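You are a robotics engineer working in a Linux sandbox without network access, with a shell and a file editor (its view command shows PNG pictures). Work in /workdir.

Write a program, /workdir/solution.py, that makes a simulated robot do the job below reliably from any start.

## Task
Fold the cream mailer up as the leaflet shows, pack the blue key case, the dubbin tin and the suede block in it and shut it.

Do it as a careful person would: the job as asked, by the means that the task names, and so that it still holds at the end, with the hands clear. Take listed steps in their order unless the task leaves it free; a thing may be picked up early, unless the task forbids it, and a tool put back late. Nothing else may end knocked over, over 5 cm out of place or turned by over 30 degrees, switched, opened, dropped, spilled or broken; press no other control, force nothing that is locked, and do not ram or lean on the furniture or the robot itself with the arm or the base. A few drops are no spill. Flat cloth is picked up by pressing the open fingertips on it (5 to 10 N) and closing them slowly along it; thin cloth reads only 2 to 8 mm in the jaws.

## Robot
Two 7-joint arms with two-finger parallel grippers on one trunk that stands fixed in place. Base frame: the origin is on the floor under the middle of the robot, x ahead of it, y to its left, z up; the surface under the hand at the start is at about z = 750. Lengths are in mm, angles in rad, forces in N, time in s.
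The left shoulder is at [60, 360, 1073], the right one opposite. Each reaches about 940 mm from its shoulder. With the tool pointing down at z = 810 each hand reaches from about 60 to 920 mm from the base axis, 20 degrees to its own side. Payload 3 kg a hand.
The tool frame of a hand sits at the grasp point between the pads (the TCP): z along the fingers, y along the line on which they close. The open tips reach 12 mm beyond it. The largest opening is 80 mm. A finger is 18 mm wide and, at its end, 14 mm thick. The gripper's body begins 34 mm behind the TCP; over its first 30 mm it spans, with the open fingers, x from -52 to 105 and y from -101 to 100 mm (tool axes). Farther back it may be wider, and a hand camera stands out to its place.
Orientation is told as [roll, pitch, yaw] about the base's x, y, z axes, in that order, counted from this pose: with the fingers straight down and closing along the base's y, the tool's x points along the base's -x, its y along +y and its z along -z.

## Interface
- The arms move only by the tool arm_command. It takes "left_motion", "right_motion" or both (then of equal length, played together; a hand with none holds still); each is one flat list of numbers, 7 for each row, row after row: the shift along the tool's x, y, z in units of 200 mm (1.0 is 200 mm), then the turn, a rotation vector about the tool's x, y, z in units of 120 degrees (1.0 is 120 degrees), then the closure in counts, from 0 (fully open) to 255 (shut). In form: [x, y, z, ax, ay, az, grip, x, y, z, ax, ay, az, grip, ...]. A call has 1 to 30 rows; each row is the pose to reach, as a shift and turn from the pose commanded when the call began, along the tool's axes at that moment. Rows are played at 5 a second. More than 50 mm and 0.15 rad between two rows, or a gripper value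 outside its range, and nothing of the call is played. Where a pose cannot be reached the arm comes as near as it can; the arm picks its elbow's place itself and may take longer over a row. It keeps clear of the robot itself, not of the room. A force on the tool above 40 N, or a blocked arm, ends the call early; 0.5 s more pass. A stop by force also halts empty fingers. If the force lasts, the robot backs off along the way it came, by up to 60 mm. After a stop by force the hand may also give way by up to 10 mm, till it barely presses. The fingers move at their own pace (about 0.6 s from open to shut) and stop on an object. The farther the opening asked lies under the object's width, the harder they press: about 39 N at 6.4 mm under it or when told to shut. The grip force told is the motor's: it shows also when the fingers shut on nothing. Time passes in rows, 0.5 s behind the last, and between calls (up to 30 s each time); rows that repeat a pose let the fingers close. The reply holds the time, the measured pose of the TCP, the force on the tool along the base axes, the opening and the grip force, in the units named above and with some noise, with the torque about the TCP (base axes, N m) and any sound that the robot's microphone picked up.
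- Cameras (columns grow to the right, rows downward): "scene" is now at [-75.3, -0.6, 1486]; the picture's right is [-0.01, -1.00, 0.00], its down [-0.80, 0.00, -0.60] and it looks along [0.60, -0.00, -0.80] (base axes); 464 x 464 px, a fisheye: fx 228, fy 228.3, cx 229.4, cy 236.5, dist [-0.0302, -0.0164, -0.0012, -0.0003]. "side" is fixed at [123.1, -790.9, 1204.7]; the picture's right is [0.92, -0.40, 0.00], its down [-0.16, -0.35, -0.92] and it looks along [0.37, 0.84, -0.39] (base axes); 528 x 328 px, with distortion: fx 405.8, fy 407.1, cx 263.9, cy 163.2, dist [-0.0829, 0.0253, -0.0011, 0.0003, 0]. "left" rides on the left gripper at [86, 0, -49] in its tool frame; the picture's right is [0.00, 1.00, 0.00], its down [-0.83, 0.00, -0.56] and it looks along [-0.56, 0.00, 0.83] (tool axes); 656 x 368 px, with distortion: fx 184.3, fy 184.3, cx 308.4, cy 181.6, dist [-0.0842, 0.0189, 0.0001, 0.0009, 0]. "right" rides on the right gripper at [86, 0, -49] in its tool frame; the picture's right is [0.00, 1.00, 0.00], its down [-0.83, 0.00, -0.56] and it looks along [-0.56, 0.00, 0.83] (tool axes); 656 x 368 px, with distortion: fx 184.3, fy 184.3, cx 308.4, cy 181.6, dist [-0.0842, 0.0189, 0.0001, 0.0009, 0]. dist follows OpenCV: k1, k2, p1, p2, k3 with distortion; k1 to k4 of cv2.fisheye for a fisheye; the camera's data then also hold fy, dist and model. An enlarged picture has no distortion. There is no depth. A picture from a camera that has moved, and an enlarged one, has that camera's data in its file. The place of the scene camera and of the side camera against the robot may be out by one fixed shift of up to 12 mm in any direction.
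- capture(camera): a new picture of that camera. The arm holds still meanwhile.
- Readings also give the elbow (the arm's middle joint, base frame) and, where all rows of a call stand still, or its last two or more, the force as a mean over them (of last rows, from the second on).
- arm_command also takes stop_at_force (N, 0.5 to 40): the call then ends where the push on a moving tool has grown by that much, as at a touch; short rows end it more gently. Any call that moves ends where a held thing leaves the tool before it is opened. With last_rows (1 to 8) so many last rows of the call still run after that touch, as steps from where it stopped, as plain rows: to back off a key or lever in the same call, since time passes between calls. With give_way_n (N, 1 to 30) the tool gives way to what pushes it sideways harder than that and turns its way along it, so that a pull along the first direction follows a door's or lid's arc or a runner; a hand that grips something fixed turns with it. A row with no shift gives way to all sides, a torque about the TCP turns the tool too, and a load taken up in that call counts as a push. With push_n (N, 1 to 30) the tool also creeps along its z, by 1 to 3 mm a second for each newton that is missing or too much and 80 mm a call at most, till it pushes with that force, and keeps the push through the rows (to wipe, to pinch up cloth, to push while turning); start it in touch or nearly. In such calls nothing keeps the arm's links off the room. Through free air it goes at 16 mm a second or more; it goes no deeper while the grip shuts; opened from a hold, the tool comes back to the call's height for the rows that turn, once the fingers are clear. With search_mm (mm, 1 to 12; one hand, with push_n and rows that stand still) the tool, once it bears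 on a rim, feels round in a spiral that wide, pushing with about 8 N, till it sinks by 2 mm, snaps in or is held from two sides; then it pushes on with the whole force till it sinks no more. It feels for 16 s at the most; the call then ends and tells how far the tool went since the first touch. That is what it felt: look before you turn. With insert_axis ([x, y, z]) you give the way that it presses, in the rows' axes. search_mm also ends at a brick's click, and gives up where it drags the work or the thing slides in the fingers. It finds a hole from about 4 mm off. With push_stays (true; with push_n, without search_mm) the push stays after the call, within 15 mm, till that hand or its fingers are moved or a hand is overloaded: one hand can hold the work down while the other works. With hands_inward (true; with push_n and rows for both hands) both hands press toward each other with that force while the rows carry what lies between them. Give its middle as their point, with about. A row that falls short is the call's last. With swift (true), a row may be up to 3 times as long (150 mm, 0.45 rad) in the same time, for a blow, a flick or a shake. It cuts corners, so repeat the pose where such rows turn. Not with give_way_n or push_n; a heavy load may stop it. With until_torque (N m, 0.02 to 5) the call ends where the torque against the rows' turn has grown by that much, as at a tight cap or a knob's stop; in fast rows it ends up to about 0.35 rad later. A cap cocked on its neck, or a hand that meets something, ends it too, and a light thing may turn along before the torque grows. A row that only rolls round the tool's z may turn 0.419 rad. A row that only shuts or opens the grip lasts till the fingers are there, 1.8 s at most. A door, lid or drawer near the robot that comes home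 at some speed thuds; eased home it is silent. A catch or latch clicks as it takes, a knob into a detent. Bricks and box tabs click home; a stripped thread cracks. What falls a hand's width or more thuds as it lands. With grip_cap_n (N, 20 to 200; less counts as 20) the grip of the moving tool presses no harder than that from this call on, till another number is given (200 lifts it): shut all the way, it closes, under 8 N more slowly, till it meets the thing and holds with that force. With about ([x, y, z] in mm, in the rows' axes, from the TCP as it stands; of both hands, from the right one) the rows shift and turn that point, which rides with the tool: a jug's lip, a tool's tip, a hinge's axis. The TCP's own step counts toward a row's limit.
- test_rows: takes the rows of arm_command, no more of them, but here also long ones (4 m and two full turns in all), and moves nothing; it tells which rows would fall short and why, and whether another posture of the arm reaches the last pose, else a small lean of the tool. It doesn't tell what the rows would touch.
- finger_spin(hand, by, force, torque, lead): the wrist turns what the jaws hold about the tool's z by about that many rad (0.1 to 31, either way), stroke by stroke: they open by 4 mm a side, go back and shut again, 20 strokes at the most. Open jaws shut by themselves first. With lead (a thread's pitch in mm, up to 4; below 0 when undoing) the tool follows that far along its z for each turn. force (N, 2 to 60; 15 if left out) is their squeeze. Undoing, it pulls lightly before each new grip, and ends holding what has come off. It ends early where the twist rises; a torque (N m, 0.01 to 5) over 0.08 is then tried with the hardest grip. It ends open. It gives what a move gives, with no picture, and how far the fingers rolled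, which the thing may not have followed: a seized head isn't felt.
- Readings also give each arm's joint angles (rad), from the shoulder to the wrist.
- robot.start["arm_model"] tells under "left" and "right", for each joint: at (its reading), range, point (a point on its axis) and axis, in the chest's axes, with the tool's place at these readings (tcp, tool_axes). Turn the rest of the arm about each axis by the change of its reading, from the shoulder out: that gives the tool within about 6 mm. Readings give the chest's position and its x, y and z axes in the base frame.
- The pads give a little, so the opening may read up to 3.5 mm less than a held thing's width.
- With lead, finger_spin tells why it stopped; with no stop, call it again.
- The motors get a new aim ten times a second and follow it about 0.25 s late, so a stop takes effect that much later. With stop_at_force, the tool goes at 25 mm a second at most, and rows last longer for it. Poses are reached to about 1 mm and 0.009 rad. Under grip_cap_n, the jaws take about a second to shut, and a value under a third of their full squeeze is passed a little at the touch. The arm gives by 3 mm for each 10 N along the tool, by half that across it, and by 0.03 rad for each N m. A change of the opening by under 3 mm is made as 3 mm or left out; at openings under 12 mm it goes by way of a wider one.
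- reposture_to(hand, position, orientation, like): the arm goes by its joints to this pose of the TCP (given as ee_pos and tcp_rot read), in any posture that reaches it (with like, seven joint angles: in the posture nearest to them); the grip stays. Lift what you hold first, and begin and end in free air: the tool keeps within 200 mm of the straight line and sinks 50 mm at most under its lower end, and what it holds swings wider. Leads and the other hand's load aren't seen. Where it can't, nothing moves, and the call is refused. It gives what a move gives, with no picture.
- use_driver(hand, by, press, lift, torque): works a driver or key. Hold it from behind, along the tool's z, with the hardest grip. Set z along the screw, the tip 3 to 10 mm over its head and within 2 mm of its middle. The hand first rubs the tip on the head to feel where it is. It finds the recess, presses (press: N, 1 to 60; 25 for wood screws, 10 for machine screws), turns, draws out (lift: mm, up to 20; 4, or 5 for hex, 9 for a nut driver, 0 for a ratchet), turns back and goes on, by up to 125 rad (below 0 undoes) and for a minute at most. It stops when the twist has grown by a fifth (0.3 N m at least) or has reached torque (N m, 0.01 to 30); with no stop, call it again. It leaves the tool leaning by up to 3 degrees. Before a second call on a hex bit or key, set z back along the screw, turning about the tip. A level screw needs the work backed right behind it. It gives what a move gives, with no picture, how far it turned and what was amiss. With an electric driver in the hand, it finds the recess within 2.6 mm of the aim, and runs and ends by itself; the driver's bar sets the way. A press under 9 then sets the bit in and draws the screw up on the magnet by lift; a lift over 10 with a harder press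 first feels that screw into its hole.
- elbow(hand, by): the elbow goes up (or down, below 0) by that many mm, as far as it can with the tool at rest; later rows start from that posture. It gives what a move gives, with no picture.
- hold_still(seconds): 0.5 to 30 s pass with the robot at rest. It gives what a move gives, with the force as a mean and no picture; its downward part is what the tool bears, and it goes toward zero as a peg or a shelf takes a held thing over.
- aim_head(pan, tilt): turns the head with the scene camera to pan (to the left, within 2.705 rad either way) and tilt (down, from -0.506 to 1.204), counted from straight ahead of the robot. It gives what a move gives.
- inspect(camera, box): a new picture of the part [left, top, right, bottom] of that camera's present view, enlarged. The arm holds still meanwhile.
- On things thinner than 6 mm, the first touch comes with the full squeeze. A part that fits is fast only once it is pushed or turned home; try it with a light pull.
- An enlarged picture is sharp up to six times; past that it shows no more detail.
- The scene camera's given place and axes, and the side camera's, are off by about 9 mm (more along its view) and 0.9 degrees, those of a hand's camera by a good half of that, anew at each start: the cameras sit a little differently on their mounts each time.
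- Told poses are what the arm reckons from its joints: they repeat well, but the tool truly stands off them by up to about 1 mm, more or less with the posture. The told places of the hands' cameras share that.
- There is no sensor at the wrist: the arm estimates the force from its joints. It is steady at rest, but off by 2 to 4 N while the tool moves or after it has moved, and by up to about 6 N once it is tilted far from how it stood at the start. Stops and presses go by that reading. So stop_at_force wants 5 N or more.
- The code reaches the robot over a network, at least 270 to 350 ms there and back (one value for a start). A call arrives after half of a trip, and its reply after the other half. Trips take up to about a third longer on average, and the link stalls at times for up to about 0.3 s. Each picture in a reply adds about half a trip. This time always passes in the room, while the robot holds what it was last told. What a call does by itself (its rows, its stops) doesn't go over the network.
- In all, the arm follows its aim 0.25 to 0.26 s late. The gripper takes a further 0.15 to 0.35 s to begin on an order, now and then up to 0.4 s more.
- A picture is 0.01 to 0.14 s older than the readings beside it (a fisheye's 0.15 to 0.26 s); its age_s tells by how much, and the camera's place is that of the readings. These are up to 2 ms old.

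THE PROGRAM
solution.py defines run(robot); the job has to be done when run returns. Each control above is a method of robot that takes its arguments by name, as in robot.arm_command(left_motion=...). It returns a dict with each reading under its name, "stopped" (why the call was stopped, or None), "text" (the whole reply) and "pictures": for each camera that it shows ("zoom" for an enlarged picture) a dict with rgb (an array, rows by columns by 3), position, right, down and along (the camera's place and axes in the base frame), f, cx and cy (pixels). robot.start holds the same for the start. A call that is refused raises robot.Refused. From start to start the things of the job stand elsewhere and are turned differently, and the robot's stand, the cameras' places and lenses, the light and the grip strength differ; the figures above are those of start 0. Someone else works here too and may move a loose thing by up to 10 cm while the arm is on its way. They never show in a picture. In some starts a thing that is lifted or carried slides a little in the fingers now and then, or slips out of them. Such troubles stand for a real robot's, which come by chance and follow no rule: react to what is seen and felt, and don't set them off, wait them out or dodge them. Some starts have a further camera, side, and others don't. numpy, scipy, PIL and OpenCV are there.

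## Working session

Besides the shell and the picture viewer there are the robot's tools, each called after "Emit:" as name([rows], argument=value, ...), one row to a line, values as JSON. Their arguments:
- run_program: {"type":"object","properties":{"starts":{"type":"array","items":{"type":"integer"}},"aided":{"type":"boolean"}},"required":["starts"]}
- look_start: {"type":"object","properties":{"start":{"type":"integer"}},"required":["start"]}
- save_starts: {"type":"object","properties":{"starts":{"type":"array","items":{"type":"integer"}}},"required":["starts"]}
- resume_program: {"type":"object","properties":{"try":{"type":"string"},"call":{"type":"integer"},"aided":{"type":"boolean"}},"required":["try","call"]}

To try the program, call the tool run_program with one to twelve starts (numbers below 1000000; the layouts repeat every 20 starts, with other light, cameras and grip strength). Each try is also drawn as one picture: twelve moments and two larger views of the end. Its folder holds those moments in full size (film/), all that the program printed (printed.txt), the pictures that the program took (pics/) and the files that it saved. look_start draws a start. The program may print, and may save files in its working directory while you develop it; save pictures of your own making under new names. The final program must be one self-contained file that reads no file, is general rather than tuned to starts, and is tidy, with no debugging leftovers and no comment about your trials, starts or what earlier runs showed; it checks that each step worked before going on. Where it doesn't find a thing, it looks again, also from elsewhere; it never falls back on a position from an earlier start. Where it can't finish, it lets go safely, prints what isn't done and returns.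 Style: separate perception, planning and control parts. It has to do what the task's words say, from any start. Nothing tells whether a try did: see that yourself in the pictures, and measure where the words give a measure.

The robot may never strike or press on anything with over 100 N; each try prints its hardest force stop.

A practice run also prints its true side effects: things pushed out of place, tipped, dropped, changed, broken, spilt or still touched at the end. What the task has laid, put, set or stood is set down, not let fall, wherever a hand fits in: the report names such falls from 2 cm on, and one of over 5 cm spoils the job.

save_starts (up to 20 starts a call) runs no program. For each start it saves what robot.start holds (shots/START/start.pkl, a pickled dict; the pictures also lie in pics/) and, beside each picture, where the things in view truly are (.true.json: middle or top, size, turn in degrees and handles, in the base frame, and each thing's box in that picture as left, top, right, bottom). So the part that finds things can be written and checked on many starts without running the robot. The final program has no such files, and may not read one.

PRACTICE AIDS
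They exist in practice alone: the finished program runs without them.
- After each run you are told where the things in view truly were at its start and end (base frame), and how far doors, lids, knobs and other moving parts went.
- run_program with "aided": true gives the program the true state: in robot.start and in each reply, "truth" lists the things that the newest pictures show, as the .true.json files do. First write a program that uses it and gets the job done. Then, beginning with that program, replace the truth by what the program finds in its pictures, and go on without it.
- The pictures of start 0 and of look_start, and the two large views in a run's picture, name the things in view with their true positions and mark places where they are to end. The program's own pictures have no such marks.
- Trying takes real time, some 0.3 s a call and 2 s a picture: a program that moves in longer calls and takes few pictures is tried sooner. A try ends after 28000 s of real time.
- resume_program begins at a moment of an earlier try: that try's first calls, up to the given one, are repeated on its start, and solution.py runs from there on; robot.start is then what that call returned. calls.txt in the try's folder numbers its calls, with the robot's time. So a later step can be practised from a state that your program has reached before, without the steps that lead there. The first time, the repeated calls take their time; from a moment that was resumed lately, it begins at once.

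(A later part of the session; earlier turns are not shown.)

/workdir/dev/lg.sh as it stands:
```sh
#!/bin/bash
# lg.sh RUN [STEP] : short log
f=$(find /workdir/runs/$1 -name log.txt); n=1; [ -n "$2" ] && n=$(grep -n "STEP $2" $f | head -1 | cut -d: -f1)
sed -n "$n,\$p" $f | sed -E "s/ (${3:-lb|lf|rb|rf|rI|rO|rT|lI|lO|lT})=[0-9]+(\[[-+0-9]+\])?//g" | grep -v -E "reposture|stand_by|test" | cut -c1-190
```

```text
truly, parts that move: cream mailer left inner wall turns from 90 (shut) to 0 (open) degrees: 0 at the start, 0 to 109.4 on the way, 87.6 at the end; cream mailer left back ear turns from 90 (shut) to 0 (open) degrees: 0 at the start, -18.6 to 151.7 on the way, 89.5 at the end; cream mailer left wall top turns from 90 (shut) to 0 (open) degrees: 0 at the start, -0.1 to 92.5 on the way, 91.7 at the end; cream mailer left lid wing turns from 90 (shut) to 0 (open) degrees: 0 at the start, 0 to 172 on the way, 100.1 at the end; cream mailer left outer wall turns from 90 (shut) to 0 (open) degrees: -0 at the start, -0 to 90.4 on the way, 89.5 at the end; cream mailer right inner wall turns from 90 (shut) to 0 (open) degrees: 0 at the start, 0 to 112.1 on the way, 90.4 at the end; cream mailer left front ear turns from 90 (shut) to 0 (open) degrees: -0 at the start, -4.9 to 163.5 on the way, 89.5 at the end; cream mailer right lid wing turns from 90 (shut) to 0 (open) degrees: 0 at the start, 0 to 172 on the way, 103.2 at the end
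OK 966 s, real 1987 s

start 99: the program ran to its end; ended at 1491 s after 691 calls; force stops 11, the hardest at 42 N; side effects: none; picture: runs/062_start99/film.png
truly, at the start (base frame, mm): cream mailer middle [535.0, 36.0, 751.0], turned 82.0 degrees; blue key case middle [578.0, 333.0, 758.0], turned 136.0 degrees; cream mailer inside top [531.0, 37.0, 753.0], turned 82.0 degrees; dubbin tin middle [569.0, -248.0, 758.0], turned 47.0 degrees; suede block middle [737.0, -216.0, 758.0], turned -137.0 degrees; cream mailer right inner wall middle [560.0, 226.0, 751.0], turned to 0.0 degrees (shut 90.0, open 0.0); cream mailer right wall top middle [555.0, 193.0, 751.0], turned to 0.0 degrees (shut 90.0, open 0.0); cream mailer right outer wall middle [551.0, 159.0, 751.0], turned to -0.0 degrees (shut 90.0, open 0.0); cream mailer right back ear middle [465.0, 162.0, 751.0], turned to 0.0 degrees (shut 90.0, open 0.0); cream mailer right front ear middle [635.0, 139.0, 751.0], turned to -0.0 degrees (shut 90.0, open 0.0); cream mailer left inner wall middle [510.0, -153.0, 751.0], turned to 0.0 degrees (shut 90.0, open 0.0); cream mailer right lid wing middle [377.0, 163.0, 751.0], turned to 0.0 degrees (shut 90.0, open 0.0); cream mailer left wall top middle [514.0, -120.0, 751.0], turned to 0.0 degrees (shut 90.0, open 0.0); cream mailer left front ear middle [605.0, -89.0, 751.0], turned to -0.0 degrees (shut 90.0, open 0.0); cream mailer left outer wall middle [518.0, -86.0, 751.0], turned to -0.0 degrees (shut 90.0, open 0.0); cream mailer back wall middle [448.0, 48.0, 751.0], turned to -0.0 degrees (shut 90.0, open 0.0)
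truly, at the end (base frame, mm): cream mailer middle [497.0, 12.0, 751.0], turned -90.0 degrees; blue key case middle [499.0, 55.0, 761.0], turned 179.0 degrees; cream mailer inside top [501.0, 12.0, 753.0], turned -90.0 degrees; dubbin tin middle [502.0, -26.0, 761.0], turned 53.0 degrees; suede block middle [501.0, 14.0, 761.0], turned -180.0 degrees; cream mailer left wall top middle [498.0, 102.0, 813.0], turned to 88.9 degrees (shut 90.0, open 0.0); cream mailer right wall top middle [497.0, -78.0, 813.0], turned to 89.9 degrees (shut 90.0, open 0.0); cream mailer left outer wall middle [498.0, 106.0, 782.0], turned to 89.5 degrees (shut 90.0, open 0.0); cream mailer left lid wing middle [499.0, 91.0, 789.0], turned to 97.8 degrees (shut 90.0, open 0.0); cream mailer left front ear middle [466.0, 102.0, 781.0], turned to 89.5 degrees (shut 90.0, open 0.0); cream mailer left inner wall middle [498.0, 99.0, 783.0], turned to 90.5 degrees (shut 90.0, open 0.0); cream mailer left back ear middle [529.0, 102.0, 781.0], turned to 89.5 degrees (shut 90.0, open 0.0); cream mailer right outer wall middle [497.0, -81.0, 782.0], turned to 89.5 degrees (shut 90.0, open 0.0); cream mailer right front ear middle [465.0, -78.0, 781.0], turned to 89.5 degrees (shut 90.0, open 0.0); cream mailer right lid wing middle [499.0, -65.0, 789.0], turned to 103.2 degrees (shut 90.0, open 0.0); cream mailer right inner wall middle [497.0, -74.0, 783.0], turned to 89.4 degrees (shut 90.0, open 0.0)
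truly, parts that move: cream mailer right inner wall turns from 90 (shut) to 0 (open) degrees: 0 at the start, 0 to 118.3 on the way, 89.4 at the end; cream mailer right wall top turns from 90 (shut) to 0 (open) degrees: 0 at the start, -0.1 to 91.1 on the way, 89.9 at the end; cream mailer right outer wall turns from 90 (shut) to 0 (open) degrees: -0 at the start, -0.1 to 90.7 on the way, 89.5 at the end; cream mailer right back ear turns from 90 (shut) to 0 (open) degrees: 0 at the start, -16.9 to 151 on the way, 89.5 at the end; cream mailer right front ear turns from 90 (shut) to 0 (open) degrees: -0 at the start, -11.2 to 165 on the way, 89.5 at the end; cream mailer left inner wall turns from 90 (shut) to 0 (open) degrees: 0 at the start, -0.2 to 111.9 on the way, 90.5 at the end; cream mailer right lid wing turns from 90 (shut) to 0 (open) degrees: 0 at the start, 0 to 172 on the way, 103.2 at the end; cream mailer left wall top turns from 90 (shut) to 0 (open) degrees: 0 at the start, -0.2 to 90.3 on the way, 88.9 at the end
trouble at 284 the blank did not slide into place
OK 1490 s, real 2856 s
```

```bash
cd /workdir; cp -r src src_bak8; for s in 80 81 82 83 84 85 86 87 94 96 97 99; do echo "$s: $(dev/lg.sh 062_start$s 9 | grep -oE ' L=[0-9]+ T=[0-9]+' | tail -2 | tr '\n' ' ')"; dev/lg.sh 062_start$s | grep -E "force on|blocked|TROUBLE|out of reach" | sed -E 's/ F=.*!!/ !!/; s/ B=.*!!/ !!/' | cut -c1-140; done
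```

```text
80:  L=91 T=88  L=91 T=82 
81:  L=91 T=88  L=91 T=82 
82:  L=91 T=88  L=91 T=83 
#248 514s sweep:2044 L(-151.9 45.0 19.7)(-1 -1 1) w75.8 | (1 1 2) y0 t0 lb=-4 lf=-6 !! stopped in row 4 (right hand): the force on the tool 
83:  L=91 T=88  L=91 T=83 
84:  L=91 T=88  L=90 T=85 
85:  L=91 T=88  L=90 T=82 
#69 136s lever:1926 R(-34.8 -66.9 31.3)(-1 -0 4) w73.4 | (-0 4 1) y0 t0 !! stopped in row 3 (right hand): the force on the tool passed its l
86:  L=91 T=88  L=90 T=83 
#54 104s lever:1908 R(-35.6 -75.5 3.0)(1 -1 2) w75.8 | (-1 3 1) y-0 t0  !! stopped in row 18 (right hand): the force on the tool passed its 
#134 272s crease:2005 R(34.5 1.4 35.5)(1 -2 4) w30.0 | (-1 5 1) y1 t0 !! stopped in row 3 (left hand): the force on the tool passed its limi
87:  L=91 T=88  L=91 T=82 
#275 588s roll_and_lock:2114 R(85.6 -10.6 29.3)(1 -2 2) w18.4 g18 | (-1 1 2) y0 t0 !! stopped in row 15 (left hand): the force on the tool p
94:  L=91 T=88  L=91 T=82 
96:  L=91 T=88  L=91 T=82 
#74 137s lever:1908 R(-34.8 -73.6 5.8)(-1 -2 1) w75.3 | (1 5 1) y-0 t0 !! stopped in row 18 (right hand): the force on the tool passed its l
97:  L=91 T=88  L=91 T=82 
#57 110s lever:1926 R(-35.5 -65.3 29.3)(-0 1 2) w69.8 | (-1 7 1) y-0 t0 !! stopped in row 3 (right hand): the force on the tool passed its l
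#121 241s crease:2005 R(34.5 1.7 34.2)(2 -0 3) w29.4 | (-1 8 1) y2 t0 !! stopped in row 3 (left hand): the force on the tool passed its limi
99:  L=91 T=88  L=90 T=82 
#71 137s lever:1916 R(-34.3 -76.8 3.9)(1 -0 1) w74.5 g2 | (-1 11 2) y1 t0  !! stopped in row 2 (right hand): the force on the tool passed it
#90 181s lever:1922 R(-34.2 -75.1 13.2)(2 -0 2) w74.9 | (1 5 2) y0 t0  !! stopped in row 6 (right hand): the force on the tool passed its li
#109 222s lever:1916 R(-35.2 -77.4 2.5)(2 1 1) w74.9 | (-0 7 2) y0 t0  !! stopped in row 1 (right hand): the force on the tool passed its li
#126 260s lever:1916 R(-34.6 -77.6 2.5)(1 2 5) w75.2 | (-0 6 1) y-1 t0  !! stopped in row 1 (right hand): the force on the tool passed its l
#145 302s lever:1916 R(-35.1 -75.1 2.0)(-4 3 7) w71.9 | (-1 9 1) y-0 t0  !! stopped in row 2 (right hand): the force on the tool passed its 
#161 340s lever:1916 R(-33.6 -77.5 2.7)(1 -1 0) w72.1 | (-1 8 2) y1 t0  !! stopped in row 3 (right hand): the force on the tool passed its l
#183 385s lever:1926 R(-33.3 -71.8 19.8)(1 2 6) w71.8 | (-0 6 1) y-1 t0 !! stopped in row 2 (right hand): the force on the tool passed its l
#198 413s lever:1916 R(-34.5 -77.4 2.7)(2 -0 1) w77.0 | (-0 7 2) y-0 t0 !! stopped in row 3 (right hand): the force on the tool passed its l
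TROUBLE Failed('the blank did not slide into place')
#505 1053s lock:2095 R(88.7 -8.9 19.8)(-1 -2 4) w15.5 g2 | (1 0 1) y1 t0 !! stopped in row 5 (right hand): the force on the tool passed its 
#558 1185s lock:2095 L(-88.0 -8.9 19.6)(-1 -1 7) w15.4 | (0 1 2) y-0 t0 !! stopped in row 6 (left hand): the force on the tool passed its li
#569 1208s lock:2095 L(-87.7 -8.3 17.7)(-1 -1 5) w15.2 | (0 -0 2) y-0 t0 !! stopped in row 6 (left hand): the force on the tool passed its l
```

```bash
cd /workdir; dev/lg.sh 062_start99 2 | sed -n '1,34p' | sed -E 's/!! stopped in (row [0-9]+).*/!! \1/' | cut -c1-120; echo ...; dev/lg.sh 062_start99 3 | sed -n '1,42p' | grep -v "draw:195[0-9] .*15[01]\.[0-9])" | cut -c1-130 | head -30
```

```text
== STEP 2 stand the front wall up (call 40)
#43 88s lift:1933 R(14.9 -65.8 148.8)(1 2 -0) w79.6 | (-1 -1 1) y-1 t0  
   look 1s s0.87 at (535.2 36.5 82.6) err (0.2 -0.3 0.4) 
#47 96s lever:1908 R(-34.6 -76.6 2.8)(-3 2 16) w76.0 | (0 3 1) y-1 t0  
#48 98s lever:1913 R(-34.5 -76.8 1.8)(-2 5 23) w76.1 g2 | (0 3 1) y-1 t0  
#49 99s lever:1913 R(-34.5 -76.6 1.8)(-2 3 24) w76.0 | (0 3 1) y-1 t0  
#50 100s lever:1913 R(-34.5 -76.5 2.0)(-3 2 26) w75.7 | (0 3 1) y-1 t0  
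#51 101s lever:1913 R(-34.5 -76.5 2.1)(-2 2 26) w75.7 | (0 3 1) y-1 t0  
#52 103s lever:1913 R(-34.5 -76.4 2.1)(-1 -0 25) w75.5 | (0 3 1) y-1 t0  
#53 104s lever:1916 R(-34.5 -76.4 2.3)(1 -1 24) w75.0 g16 | (0 3 1) y-1 t0  
#54 106s lever:1922 R(-34.4 -72.7 13.6)(-2 -1 24) w70.1 | (0 3 1) y-1 t0  
#55 109s lever:1926 R(15.0 -66.3 149.5)(0 2 -1) w77.6 | (-1 6 1) y-1 t0  
   look 1s s0.86 at (529.4 36.5 82.2) err (0.1 -0.4 0.1) 
#61 121s lift:1933 R(15.0 -66.6 149.2)(-0 1 0) w77.6 | (-0 0 1) y-0 t0  
   look 1s s0.86 at (529.5 36.5 82.2) err (0.1 -0.4 0.1) 
#65 130s lever:1908 R(-34.5 -76.8 2.6)(-3 6 14) w78.1 g2 | (0 3 1) y-0 t0  
#66 131s lever:1913 R(-34.3 -76.9 2.1)(-4 5 23) w78.1 g2 | (0 3 1) y-0 t0  
#67 132s lever:1913 R(-34.4 -76.8 2.1)(-4 4 25) w77.9 | (0 3 1) y-0 t0  
#68 133s lever:1913 R(-34.4 -76.7 2.2)(-1 2 25) w77.8 | (0 3 1) y-0 t0  
#69 135s lever:1913 R(-34.5 -76.6 1.7)(-0 2 26) w77.6 | (0 3 1) y-0 t0  
#70 136s lever:1913 R(-34.4 -76.4 2.1)(1 -1 25) w77.4 | (0 3 1) y-0 t0  
#71 137s lever:1916 R(-34.3 -76.8 3.9)(1 -0 1) w74.5 g2 | (-1 11 2) y1 t0  !! row 2
#72 139s back_off:1643 R(-34.1 -76.6 8.0)(1 2 0) w80.0 | (-0 12 2) y1 t0  
#73 141s back_off:1643 R(-36.0 -76.6 148.4)(2 2 0) w80.0 | (-0 12 2) y1 t0  
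   look 11s s0.84 at (518.1 37.4 82.9) err (-0.2 -0.2 0.1)
#80 163s lift:1933 R(15.7 -65.9 149.2)(2 3 0) w80.0 | (1 0 2) y0 t0  
   look 1s s0.87 at (518.5 37.7 82.8) err (0.1 -0.5 0.1)
#84 171s lever:1908 R(-35.2 -77.0 3.0)(-4 5 17) w76.4 | (-0 4 1) y0 t0  
#85 172s lever:1913 R(-35.0 -76.8 2.0)(-2 1 22) w76.1 | (1 4 1) y0 t0  
#86 174s lever:1913 R(-35.0 -76.9 1.9)(-3 1 25) w76.2 | (1 4 1) y0 t0  
#87 175s lever:1913 R(-35.0 -76.9 1.9)(-2 2 25) w76.2 | (1 4 1) y0 t0  
#88 176s lever:1913 R(-35.0 -76.8 2.0)(-4 -0 28) w76.0 | (1 4 1) y0 t0  
#89 179s lever:1916 R(-34.8 -76.6 2.2)(-1 0 27) w75.1 g12 | (1 4 1) y0 t0  
#90 181s lever:1922 R(-34.2 -75.1 13.2)(2 -0 2) w74.9 | (1 5 2) y0 t0  !! row 6
...
== STEP 3 stand the back wall up (call 233)
   look 1s s0.78 at (466.1 44.2 82.3) err (-0.2 -0.4 0.1) F=58 lT=-2[-2]
#241 506s draw:1960 R(36.5 -56.9 35.4)(2 2 5) w2.5 g40 | (1 0 2) y-0 t0 F=90 
#242 512s draw:1962 R(-113.0 -174.8 35.5)(4 5 9) w2.5 g40 | (-66 -126 1) y-75 t0 F=89 
#243 514s draw:1966 R(33.8 -65.6 130.8)(-1 2 -2) w64.0 | (-1 0 2) y0 t0 F=59 
   look 1s s0.76 at (582.7 -38.3 6.8) err (0.8 0.6 -0.1) F=58 lT=-2[-2]
#250 528s draw:1957 R(16.1 -67.1 149.9)(0 1 0) w80.0 | (-1 -1 2) y0 t0 F=59 
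   look 1s s0.78 at (582.2 -38.4 6.8) err (0.3 0.5 -0.1) F=58 lT=-2[-2]
#254 534s draw:1960 R(36.1 -55.9 35.4)(0 3 7) w2.4 g40 | (1 2 1) y-1 t0 F=88 
#255 541s draw:1962 R(-204.7 28.8 35.4)(5 1 10) w2.5 g40 | (-143 58 1) y-97 t0 F=87 
#256 543s draw:1966 R(34.7 -64.7 131.4)(-1 -2 -2) w63.7 | (-0 -16 7) y1 t0 F=59 
   look 1s s0.80 at (414.4 0.4 -88.9) err (-0.4 0.8 0.1) F=58 lT=-2[-2]
   look 1s s0.82 at (414.2 0.4 -89.0) err (-0.4 0.6 0.1) F=58 lT=-2[-2]
#267 562s draw:1960 R(34.4 -54.8 35.3)(-2 -0 8) w2.5 g40 | (-1 3 1) y-0 t0 F=88 
#268 564s draw:1962 R(34.6 -41.6 35.4)(-1 -5 9) w2.5 g40 | (1 16 1) y-1 t0 F=89 
#269 566s draw:1966 R(34.8 -64.6 131.1)(-2 -1 -0) w64.1 | (2 -20 2) y1 t0 F=59 
   look 1s s0.81 at (410.1 -1.8 -89.4) err (-0.4 0.5 -0.1) F=58 lT=-2[-3]
   look 1s s0.82 at (410.0 -1.7 -89.4) err (-0.4 0.4 -0.1) F=58 lT=-2[-3]
#279 584s draw:1960 R(35.0 -53.6 35.3)(-1 2 7) w2.3 g40 | (0 5 1) y0 t0 F=87 
#280 586s draw:1962 R(33.3 -36.0 35.4)(-2 -3 9) w2.4 g40 | (-2 22 2) y-1 t0 F=88 
#281 588s draw:1966 R(35.2 -64.6 131.8)(-0 -0 -0) w63.8 | (2 -18 2) y1 t0 F=59 
   look 1s s0.81 at (412.3 -1.8 -88.8) err (-0.2 0.5 0.1) F=58 lT=-2[-2]
TROUBLE Failed('the blank did not slide into place')
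#285 593s back_off:1643 L(-297.6 73.4 393.9)(-2 0 1) w80.0 | (0 -0 2) y-0 t0 F=59 
#286 595s back_off:1643 L(-316.0 73.4 531.5)(-3 1 0) w80.0 | (0 -0 2) y-0 t0 F=59 
#287 596s back_off:1643 R(32.4 -47.6 137.2)(-1 -1 -0) w79.9 | (0 -0 2) y-0 t0 F=59 
#288 598s back_off:1643 R(32.0 -48.0 277.9)(-1 -1 -0) w79.9 | (0 -0 2) y-0 t0 F=59 
   look 8s s0.83 at (411.9 -2.2 -88.8) err (0.2 -0.1 0.2) F=58 lT=-4[-4] rT=-1
   blue key case by scene(2) at (578 331 136) err (-0.5 -2.0 0.0) z 8.0 tilt 0 local (-332 173)
   dubbin tin by scene(2) at (568 -301 3) err (0.5 1.3 -61.0) z 8.0 tilt 0 local (303 150)
```

```bash
cd /workdir; for s in 80 81 82 83 84 85 86 87 94 96 97 99; do echo "$s: $(dev/lg.sh 062_start$s | grep -E 'draw:196[06]' | sed -E 's/.*draw:1960 [LR]\([^ ]+ [^ ]+ ([^ ]+)\)\([^)]*\) w[0-9.]+ (g[0-9]+).*/z\1 \2/; s/.*draw:1966.*\| (\([^)]*\)).* F=([0-9]+).*/\1 F\2;/; s/.*draw:1966.*\| (\([^)]*\)).*/\1;/' | tr '\n' ' ')"; done | cut -c1-200
```

```text
80: z34.8 g23 (-2 -3 2) F59; z31.6 g23 (-0 -0 1) F79; 
81: z34.3 g29 (0 2 2) F59; z32.1 g29 (1 1 1) F80; 
82: z35.2 g42 (-2 -6 2) F59; z31.3 g42 (-1 1 1) F83; 
83: z35.3 g25 (-0 -7 2) F59; z31.4 g25 (0 1 1) F79; 
84: z35.5 g41 (1 3 2) F59; z31.4 g41 (0 0 1) F79; 
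85: z34.1 g34 (1 -5 2) F59; z31.0 g35 (2 0 1) F82; 
86: z31.2 g39 (-3 -3 1) F59; z31.6 g39 (-1 -0 1) F79; 
87: z35.4 g28 (2 1 2) F59; z31.4 g28 (1 1 1) F79; 
94: z39.3 g33 (2 1 2) F59; z35.4 g33 (-0 -2 2) F59; z32.0 g33 (1 1 1) F79; 
96: z32.9 g31 (0 -2 2) F59; z31.6 g31 (1 1 1) F82; 
97: z31.1 g30 (-1 -0 2) F59; z31.2 g30 (0 0 1) F78; 
99: z35.4 g40 (-1 0 2) F59; z35.4 g40 (-0 -16 7) F59; z35.3 g40 (2 -20 2) F59; z35.3 g40 (2 -18 2) F59; z35.5 g40 (-2 0 2) F59; z31.6 g40 (-1 0 1) F79; 
```

```bash
cd /workdir; for s in 82 84 86 94 96 99; do echo "-- $s"; dev/lg.sh 062_start$s 2 | sed '/STEP 3/,$d' | grep -B1 -E "lever:1916" | grep -v "^--" | sed -E 's/!! stopped in (row [0-9]+).*/!! \1/; s/^#[0-9]+ [0-9]+s lever:19[0-9]+ //; s/ y-?[0-9] t0//' | paste - - | cut -c1-150 | head -9; done; sed -n 1903,1926p runs/062_start99/solution.py | head -3
```

```text
-- 82
R(-35.0 -76.3 1.6)(3 -6 27) w75.6 | (1 3 1)  	R(-35.1 -76.0 1.8)(3 -5 26) w75.1 g17 | (1 3 1)  
R(-35.3 -74.3 1.5)(1 -5 25) w78.1 | (1 4 1) F=6 	R(-35.3 -74.1 1.6)(3 -4 27) w77.7 g17 | (-0 4 1) F=6 
-- 84
L(33.4 -76.0 1.7)(3 -5 25) w75.8 | (-0 5 1)  	L(33.5 -75.7 1.9)(5 -4 25) w75.5 g16 | (-0 5 1)  
L(34.3 -76.1 1.9)(3 -5 24) w78.1 | (-0 3 1) F=1 	L(34.2 -75.8 1.8)(3 -5 26) w77.3 g12 | (-0 3 1) F=1 
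-- 86
R(-35.8 -76.3 2.3)(2 -5 24) w75.8 | (-1 2 1)  	R(-35.8 -76.0 2.4)(2 -5 24) w75.5 g15 | (-1 2 1)  
R(-36.2 -75.2 2.2)(3 -5 26) w77.3 | (-1 2 1) F=4 	R(-36.2 -75.0 2.3)(3 -5 27) w76.6 g12 | (-1 2 1) F=5 
-- 94
R(-34.1 -76.8 1.9)(-2 0 26) w76.3 | (1 3 1)  	R(-33.9 -76.5 2.2)(-2 0 25) w75.6 g10 | (1 3 1)  
R(-34.0 -76.4 2.1)(-3 1 25) w78.2 | (1 2 1)  	R(-33.8 -76.1 1.9)(-3 1 25) w77.5 g10 | (1 2 1)  
R(-34.9 -77.3 2.3)(-0 0 25) w77.5 | (1 2 1)  	R(-34.8 -77.0 2.3)(-1 1 27) w77.0 g13 | (1 2 1)  
R(-34.7 -77.1 2.0)(-2 -1 25) w75.8 | (2 2 1) F=1 	R(-34.7 -76.9 2.0)(-3 1 26) w75.6 g13 | (2 2 1) F=1 
-- 96
R(-34.8 -75.3 2.4)(3 -4 27) w75.6 | (-0 4 1)  	R(-34.9 -75.0 2.3)(1 -2 26) w75.3 g13 | (-0 4 1)  
R(-35.6 -73.8 5.2)(1 -6 25) w75.0 | (0 5 1) F=14 	R(-35.7 -73.6 5.3)(1 -5 25) w74.6 g12 | (0 5 1) F=14 
-- 99
R(-34.5 -76.4 2.1)(-1 -0 25) w75.5 | (0 3 1)  	R(-34.5 -76.4 2.3)(1 -1 24) w75.0 g16 | (0 3 1)  
R(-34.4 -76.4 2.1)(1 -1 25) w77.4 | (0 3 1)  	R(-34.3 -76.8 3.9)(1 -0 1) w74.5 g2 | (-1 11 2)  !! row 2
R(-35.0 -76.8 2.0)(-4 -0 28) w76.0 | (1 4 1)  	R(-34.8 -76.6 2.2)(-1 0 27) w75.1 g12 | (1 4 1)  
R(-34.8 -77.6 2.2)(-0 -1 24) w75.8 | (0 3 1)  	R(-35.2 -77.4 2.5)(2 1 1) w74.9 | (-0 7 2)  !! row 1
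R(-35.0 -77.3 2.0)(-2 1 24) w76.0 | (-1 3 1)  	R(-34.6 -77.6 2.5)(1 2 5) w75.2 | (-0 6 1)  !! row 1
R(-34.1 -76.7 1.9)(-1 1 26) w76.0 | (-0 3 1)  	R(-35.1 -75.1 2.0)(-4 3 7) w71.9 | (-1 9 1)  !! row 2
R(-34.1 -77.7 2.1)(-3 1 25) w76.1 | (0 2 1)  	R(-33.6 -77.5 2.7)(1 -1 0) w72.1 | (-1 8 2)  !! row 3
R(-33.8 -77.5 2.1)(-0 0 26) w76.0 | (0 3 1)  	R(-33.8 -77.3 1.9)(0 0 26) w74.6 g10 | (0 3 1)  
R(-34.6 -77.4 2.0)(-3 2 26) w77.8 | (-0 2 1) F=4 	R(-34.5 -77.4 2.7)(2 -0 1) w77.0 | (-0 7 2) F=4 !! row 3
        self.work_alone(hand)
        hand.flipped = turned
        return hand
```

```bash
cd /workdir; ls; wc src/*.py; grep -n "def unpinch" -A14 src/c_planning.py; grep -n "unpinch" src/*.py
```

```text
build.py
dev
mk.sh
pics
runs
sheet.py
shots
solution.py
src
src_bak1
src_bak2
src_bak3
src_bak4
src_bak5
src_bak6
src_bak7
src_bak8
start0
   338   1715  13642 src/a_geometry.py
   465   2966  24511 src/b_perception.py
   640   4344  29511 src/c_planning.py
   857   3374  37314 src/d_control.py
  2300  12399 104978 total
333:def unpinch(held, width, rest=90):
334-    """Let the front wall go, giving way as it springs back so that it does not shove the blank."""
335-    opened = jaws(moved(held, -max(0, 33 * cos(rest) - 9) * Y), width)
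336-    return [opened] * 3 + [drawn_back(opened, 100)]
337-
338-
339-def crease_front(angle):
340-    """Push the front wall far inward: the way in, the last steps and the way out."""
341-    def at(fold, above=0):
342-        return aim(front_spot(35, 52, fold) + above * Z, tool(0, 0, np.clip(97 - fold, 0, 33)),
343-                   30, across=15)
344-
345-    folds = [angle - 8] + list(np.linspace(angle, 130, 9))
346-    return ([at(angle - 8, 40)], [at(fold) for fold in folds],
347-            [at(fold) for fold in (138, 144, 150, 155)],
src/c_planning.py:333:def unpinch(held, width, rest=90):
src/d_control.py:523:            hand.play(unpinch(hand.held, 64, self.fold('front')))
src/d_control.py:618:        hand.play(unpinch(hand.held, 56))
```

```bash
cd /workdir; cat src/d_control.py | sed -n 1,440p
```

```text
# =================================================================================================
# Control
# =================================================================================================

MAX_ROWS = 30
# An open tray has the rims of a shut box too, so the last look starts from a lid that sprang back.
SPRUNG_LID = {'lid': 45, 'tuck': 67, 'left wing': 97, 'right wing': 103}


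class Failed(Exception):
    """A step did not work and could not be put right."""


class Blocked(Exception):
    """A motion ended early."""


class Overloaded(Blocked):
    """The robot stopped a motion because of the force on a hand."""


class OutOfReach(Blocked):
    """The arm could not follow a motion."""


class Arms:
    """Turns aims into rows for the robot and keeps its latest readings."""

    def __init__(self, robot):
        self.robot, self.reading = robot, robot.start
        self.told = {hand: self.at(hand) for hand in HANDS}
        self.leaflet, self.clicks = None, 0
        self.models = {hand: Arm(robot.start['arm_model'][hand], robot.start['chest position'])
                       for hand in HANDS}
        self.postures = {hand: standby_postures(hand, self.models[hand], self.posture(hand))
                         for hand in HANDS}

    def posture(self, hand):
        return self.reading[f'{hand}_joint angles']

    def at(self, hand):
        rotation = Rotation.from_euler('xyz', self.reading[f'{hand}_tcp_rot']).as_matrix()
        return Aim(np.array(self.reading[f'{hand}_ee_pos']), rotation @ tool(180),
                   self.reading[f'{hand}_grip_width'])

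    def settle(self, hand):
        self.told[hand] = jaws(self.at(hand), self.told[hand].width)

    def rows(self, hand, steps):
        tcp, axes, _ = self.told[hand]
        return [float(number) for step in steps for number in (
            *((step.tcp - tcp) @ axes / 200),
            *(Rotation.from_matrix(axes.T @ step.axes).as_rotvec(degrees=True) / 120),
            np.clip(255 * (1 - step.width / 80), 0, 255))]

    def send(self, steps, options):
        """Make one call. Return the number of rows that were played, and why it ended early."""
        self.reading = self.robot.arm_command(
            **{f'{hand}_motion': self.rows(hand, own) for hand, own in steps.items()}, **options)
        self.told.update({hand: own[-1] for hand, own in steps.items()})
        self.clicks += str(self.reading.get('heard')).count('click')
        stopped = self.reading['stopped']
        if stopped or 'out of reach' in self.reading['text']:
            for hand in steps:
                self.settle(hand)
            if not stopped:
                raise OutOfReach('a pose was out of reach')
            self.press_again(*(hand for hand in HANDS if hand not in steps))
        row = re.search(r'row (\d+)', stopped or '')
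        return int(row[1]) if row else MAX_ROWS, stopped

    def press_again(self, *hands):
        """A stop leaves both arms slack; a hand that was holding the work takes up its aim again."""
        for hand in hands:
            wanted = self.told[hand]
            self.settle(hand)
            if np.linalg.norm(wanted.tcp - self.told[hand].tcp) > 2:
                steps = between(self.told[hand], wanted, 3, 2)
                self.send({hand: steps[:MAX_ROWS - 1] + [wanted]}, {})

    def play(self, strokes, speed=200, carrying=False, jolts=0, **options):
        """Play a stroke on one hand or on both.

        Card that slips from the jaws does not end it, nor do up to `jolts` stops by force.
        """
        while any(strokes.values()):
            steps = {hand: through([self.told[hand], *aims], speed / 5, 8)
                     for hand, aims in strokes.items()}
            count = max(map(len, steps.values()))
            steps = {hand: own + own[-1:] * (count - len(own)) for hand, own in steps.items()}
            done, stopped = self.send({hand: own[:MAX_ROWS] for hand, own in steps.items()}, options)
            if stopped and 'held thing' not in stopped:
                done, jolts = done - 1, jolts - 1
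            if stopped and (carrying or jolts < 0):
                raise Overloaded(stopped) if 'force' in stopped else Blocked(stopped)
            strokes = {hand: own[done:] for hand, own in steps.items()}

    def travel(self, goals):
        """Move through free air."""
        self.play({hand: route(hand, self.told[hand], goal, self.leaflet)
                   for hand, goal in goals.items()})
        for hand in goals:
            self.settle(hand)

    def reposture(self, hand, posture):
        """Go to the standby joint by joint."""
        tcp, axes, _ = standby(hand)
        try:
            self.reading = self.robot.reposture_to(
                hand=hand, position=tcp.tolist(), like=posture.tolist(),
                orientation=Rotation.from_matrix(axes @ tool(180)).as_euler('xyz').tolist())
        except self.robot.Refused as refusal:
            raise OutOfReach(refusal) from refusal
        self.settle(hand)

    def stand_by(self, *hands):
        away = [hand for hand in hands
                if len(between(self.told[hand], standby(hand), 5, 2)) > 1]
        try:
            self.travel({hand: standby(hand) for hand in away})
        except OutOfReach:
            for hand in away:
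                self.reposture(hand, self.postures[hand][0])

    def reaches(self, hand, aims):
        """Ask the robot whether it would get through some aims from its present posture."""
        way = route(hand, self.told[hand], aims[0]) + through(aims, 39, 7.9)
        picks = np.linspace(0, len(way) - 1, min(len(way), MAX_ROWS)).round().astype(int)
        try:
            reply = self.robot.test_rows(**{f'{hand}_motion': self.rows(hand, [way[i] for i in picks])})
        except self.robot.Refused:
            return True
        return 'fall short' not in reply['text']

    def prepare(self, hand, aims, keep_off=()):
        """At the standby, take a posture that will do for all of some aims."""
        self.stand_by(hand)
        other_arm = self.models[OTHER[hand]].spine(np.array([self.posture(OTHER[hand])]))[0]
        ranked = ranked_postures(hand, self.models[hand],
                                 np.vstack([self.posture(hand), self.postures[hand]]), aims,
                                 np.array([*other_arm, *keep_off]))
        for posture in ranked[:4] + ranked[:1]:
            if np.abs(posture - self.posture(hand)).max() > 0.02:
                self.reposture(hand, posture)
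            if self.reaches(hand, aims):
                return

    def set_out(self, hand, aims):
        self.prepare(hand, aims)
        self.travel({hand: aims[0]})


class Hand:
    """One hand, playing strokes on the mailer."""

    def __init__(self, name, job):
        self.name, self.job, self.arms = name, job, job.arms
        self.flipped = False

    def own(self, target):
        target = flipped(target) if self.flipped else target
        return mirrored(target) if self.name == 'left' else target

    def in_world(self, stroke):
        return {self.name: [placed(self.job.mailer, self.own(target)) for target in stroke]}

    def play(self, stroke, speed=200, **options):
        self.arms.play(self.in_world(stroke), speed, **options)

    def travel(self, target):
        self.arms.travel({self.name: placed(self.job.mailer, self.own(target))})

    def prepare(self, *strokes):
        self.arms.prepare(self.name, self.in_world(sum(strokes, []))[self.name])

    def set_out(self, *strokes):
        """Go to where the first stroke begins, in a posture that will do for all of them."""
        self.prepare(*strokes)
        self.travel(strokes[0][0])

    def press(self, steps, force, speed=200):
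        """Go on step by step until the hand pushes down with this force."""
        for step in steps:
            if self.push > force:
                break
            try:
                self.play([step, step], speed)
            except Overloaded:
                break

    def back_off(self):
        """Let go and draw back, whatever the hand was doing."""
        here = self.arms.at(self.name)
        opened = jaws(here, min(80, here.width + 25))
        drawn = drawn_back(moved(opened, 6 * Z), 70)
        for stroke in ([moved(opened, 6 * Z)] * 3, [drawn, moved(drawn, 70 * Z)]):
            with suppress(Blocked):
                self.arms.play({self.name: stroke}, 120, grip_cap_n=200)
        self.arms.settle(self.name)

    @property
    def held(self):
        return self.own(unplaced(self.job.mailer, self.arms.told[self.name]))

    @property
    def measured(self):
        return self.own(unplaced(self.job.mailer, self.arms.at(self.name)))

    @property
    def width(self):
        return self.arms.at(self.name).width

    @property
    def height(self):
        return tip_of(self.arms.at(self.name))[2] - TABLE_Z

    @property
    def grip(self):
        return self.arms.reading[f'{self.name}_finger_force']

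    @property
    def force(self):
        force = self.arms.reading[f'{self.name}_contact_force'] @ self.job.mailer.axes
        return force * (SIDE[self.name], 1, 1)

    @property
    def push(self):
        return self.force[2]


class Eyes:
    """Takes the pictures and keeps the corrections of the cameras' mounts."""

    def __init__(self, robot, arms):
        self.robot, self.arms = robot, arms
        self.wholes = {hand: (View(hand, robot.start['pictures'][hand]), arms.at(hand))
                       for hand in HANDS}
        self.reset()

    def reset(self):
        self.mounts = {camera: np.zeros(6) for camera in ('scene', *HANDS)}

    def view(self, camera, picture):
        return View(camera, picture, self.mounts[camera], [self.arms.at(hand) for hand in HANDS])

    def overview(self):
        self.robot.aim_head(pan=0.0, tilt=0.93)
        view = self.view('scene', self.robot.capture(camera='scene')['pictures']['scene'])
        self.wholes['scene'] = view, None
        return view

    def closeup(self, camera, points, margin=0):
        """An enlarged picture of the part of a camera's view that holds some points."""
        whole, then = self.wholes[camera]
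        points = np.vstack([points + (x, y, 0) for x, y in rectangle(-margin, margin, -margin, margin)])
        if camera == 'scene':
            self.robot.aim_head(pan=0.0, tilt=0.93)
        else:
            now = self.arms.at(camera)
            points = (points - now.tcp) @ now.axes @ then.axes.T + then.tcp
        pixels, size = whole.project(points), np.array([whole.width, whole.height])
        low = np.clip(pixels.min(0) - 8, 0, size - 60)
        high = np.clip(pixels.max(0) + 8, low + 60, size)
        reply = self.robot.inspect(camera=camera, box=[int(edge) for edge in (*low, *high)])
        return self.view(camera, reply['pictures']['zoom'])


class Job:
    """The steps of the task, each checked before the next begins."""

    def __init__(self, robot):
        self.arms = Arms(robot)
        self.eyes = Eyes(robot, self.arms)
        self.left, self.right = Hand('left', self), Hand('right', self)
        self.mailer = self.bench = self.near = self.far = None
        self.things, self.locked = {}, set()

    def steps(self):
        return [('look the table over', self.survey),
                ('clear the work place', self.clear_place),
                ('stand the front wall up', self.stand_front),
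                ('stand the back wall up', self.stand_back),
                ('turn the ears in', self.turn_ears),
                ('roll the right wall over', self.roll_first_wall),
                ('roll the left wall over', self.roll_second_wall),
                ('pack the things', self.pack),
                ('turn the left wing in', self.turn_left_wing),
                ('shut the lid', self.shut)]

    def let_go(self):
        for hand in (self.left, self.right):
            hand.back_off()
            hand.flipped = False

    def start_over(self):
        """With both hands out of the way, see anew how everything lies."""
        self.stand_by(self.left, self.right)
        if self.bench:
            self.look_anew()
            for name in self.things:
                if not (self.in_box(name) and self.fold('lid') > 20):
                    self.things[name] = self.locate(name)

    # ----- looking -------------------------------------------------------------------------------

    def look(self, expected=None, cameras=('scene', *HANDS)):
        """Bring the mailer up to date; `expected` holds guesses for the folds just worked on."""
        guess = self.mailer.folded(expected or {})
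        for margin in (0, 40, 120, 120):
            outline = np.vstack(guess.outlines() + self.mailer.outlines())
            views = [self.eyes.closeup(camera, outline, margin) for camera in cameras]
            found = fit_mailer(guess, views, list(expected or {}))
            if share_shown(found, views) < 0.33:
                cameras = ('scene', *HANDS)
            elif np.linalg.norm(found.origin - guess.origin) > 20 + margin / 2:
                guess = found
            else:
                self.mailer = found
                return
        raise Failed('the mailer does not show')

    def look_anew(self):
        """Look with no fold taken for granted, but those inside a locked wall."""
        self.look({name: self.fold(name) for name in list(PANELS)[1:]
                   if 'wing' in name or name.split()[0] not in self.locked})

    def locate(self, name, camera='scene'):
        """Look for a thing where it was last seen, then all over the table with each camera."""
        def find(camera, near, reach):
            view = self.eyes.closeup(camera, np.array([near]), reach - 20)
            return (find_on_table(view, name, near, reach, self.mailer, self.bench)
                    or camera == 'scene' and len(self.locked) == 2
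                    and find_in_box(view, name, self.mailer))

        if name in self.things and (found := find(camera, self.things[name].origin, 150)):
            return found
        self.stand_by(self.left, self.right)
        for camera, middle in product(('scene', *HANDS), self.bench.patches()):
            if found := find(camera, middle, 250):
                return found
        raise Failed(f'the {name} does not show')

    def fold(self, name):
        return self.mailer.folds[name]

    def until(self, done, action, hands, tries, trouble):
        """Repeat an action until it has worked, drawing the hands back whenever it is blocked."""
        for _ in range(tries):
            if done():
                return
            try:
                action()
            except Blocked:
                for hand in hands:
                    hand.back_off()
                self.look_anew()
        if not done():
            raise Failed(trouble)

    def stand_by(self, *hands):
        self.arms.stand_by(*(hand.name for hand in hands))

    def survey(self):
        self.arms.stand_by(*HANDS)
        self.eyes.reset()
        overview = self.eyes.overview()
        self.mailer, match = find_flat_blank(overview)
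        if match < 0.4:
            raise Failed('the blank does not show')
        views = [self.eyes.closeup('scene', self.mailer.to_world(1.1 * FLAT_OUTLINE))]
        for azimuth in (180, 0):
            self.arms.travel({hand: over_blank(hand, self.mailer, azimuth) for hand in HANDS})
            views += [self.eyes.closeup(hand, self.mailer.to_world(1.1 * FLAT_OUTLINE))
                      for hand in HANDS]
        self.mailer = calibrate(self.mailer, views)
        if share_shown(self.mailer, views) < 0.5:
            raise Failed('the cameras disagree about the blank')
        self.arms.stand_by(*HANDS)
        self.bench = find_bench(overview, self.mailer)
        self.arms.leaflet = self.bench.leaflet_points()
        self.near, self.far = work_places(self.bench)
        for name in THING_SIZE:
            self.things[name] = self.locate(name)

    # ----- moving the things ---------------------------------------------------------------------

    def hand_for(self, place):
        return self.left if place.y > self.far.y else self.right

    def obstacles(self, name):
        others = [thing_points(other, thing) for other, thing in self.things.items() if other != name]
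        return np.vstack([card_points(self.mailer), self.arms.leaflet, *others])

    def grasp_for(self, name, to_pack):
        thing = self.things[name]
        return choose_grasp(self.hand_for(thing).name, name, thing, self.obstacles(name), to_pack)

    def pick_up(self, name, hand, to_pack):
        """Look at a thing from just above it and take it between the jaws."""
        for _ in range(4):
            before = self.things[name]
            self.arms.travel({hand.name: drawn_back(self.grasp_for(name, to_pack).open, 100)})
            self.things[name] = self.locate(name, hand.name)
            if self.hand_for(self.things[name]) is not hand:
                raise Blocked(f'the {name} lies on the other side')
            if np.linalg.norm(self.things[name].origin - before.origin) < 20:
                break
        grasp = self.grasp_for(name, to_pack)
        self.arms.travel({hand.name: drawn_back(grasp.open, 60)})
        self.arms.play({hand.name: [drawn_back(grasp.open, 22)] * 2})
        self.arms.play({hand.name: [grasp.open] + [jaws(grasp.open, 0)] * 4}, 50, grip_cap_n=200)
        if abs(hand.width - grasp.span + 1.5) > 5:
            raise Blocked(f'the jaws missed the {name}')
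        return grasp

    def park(self, name, swept):
        def place_for(grasp):
            others = [thing for other, thing in self.things.items() if other != name]
            return parking_aim(hand.name, name, grasp, swept, self.far, self.bench, others)

        hand = self.hand_for(self.things[name])
        self.work_alone(hand)
        grasp = self.grasp_for(name, to_pack=False)
        self.arms.prepare(hand.name, route(hand.name, grasp.open, place_for(grasp)))
        grasp = self.pick_up(name, hand, to_pack=False)
        held, goal = jaws(grasp.open, 0), place_for(grasp)
        across = route(hand.name, moved(held, 32 * Z), moved(goal, 32 * Z), self.arms.leaflet)
        self.arms.play({hand.name: [moved(held, 8 * Z), moved(held, 32 * Z), *across,
                                    moved(goal, 8 * Z), goal]}, carrying=True)
        self.things[name] = Frame(*tip_of(goal)[:2], 0.0)
        opened = jaws(goal, grasp.open.width)
        self.arms.play({hand.name: [opened] * 3 + [drawn_back(opened, 100)]})
        self.arms.settle(hand.name)
        self.things[name] = self.locate(name, hand.name)

    def clear_place(self):
        """Move the things that lie where the blank or the hands will go, or are hard to take."""
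        poses = slide_path(self.mailer, self.near, self.bench) + [self.mailer, self.far]
```

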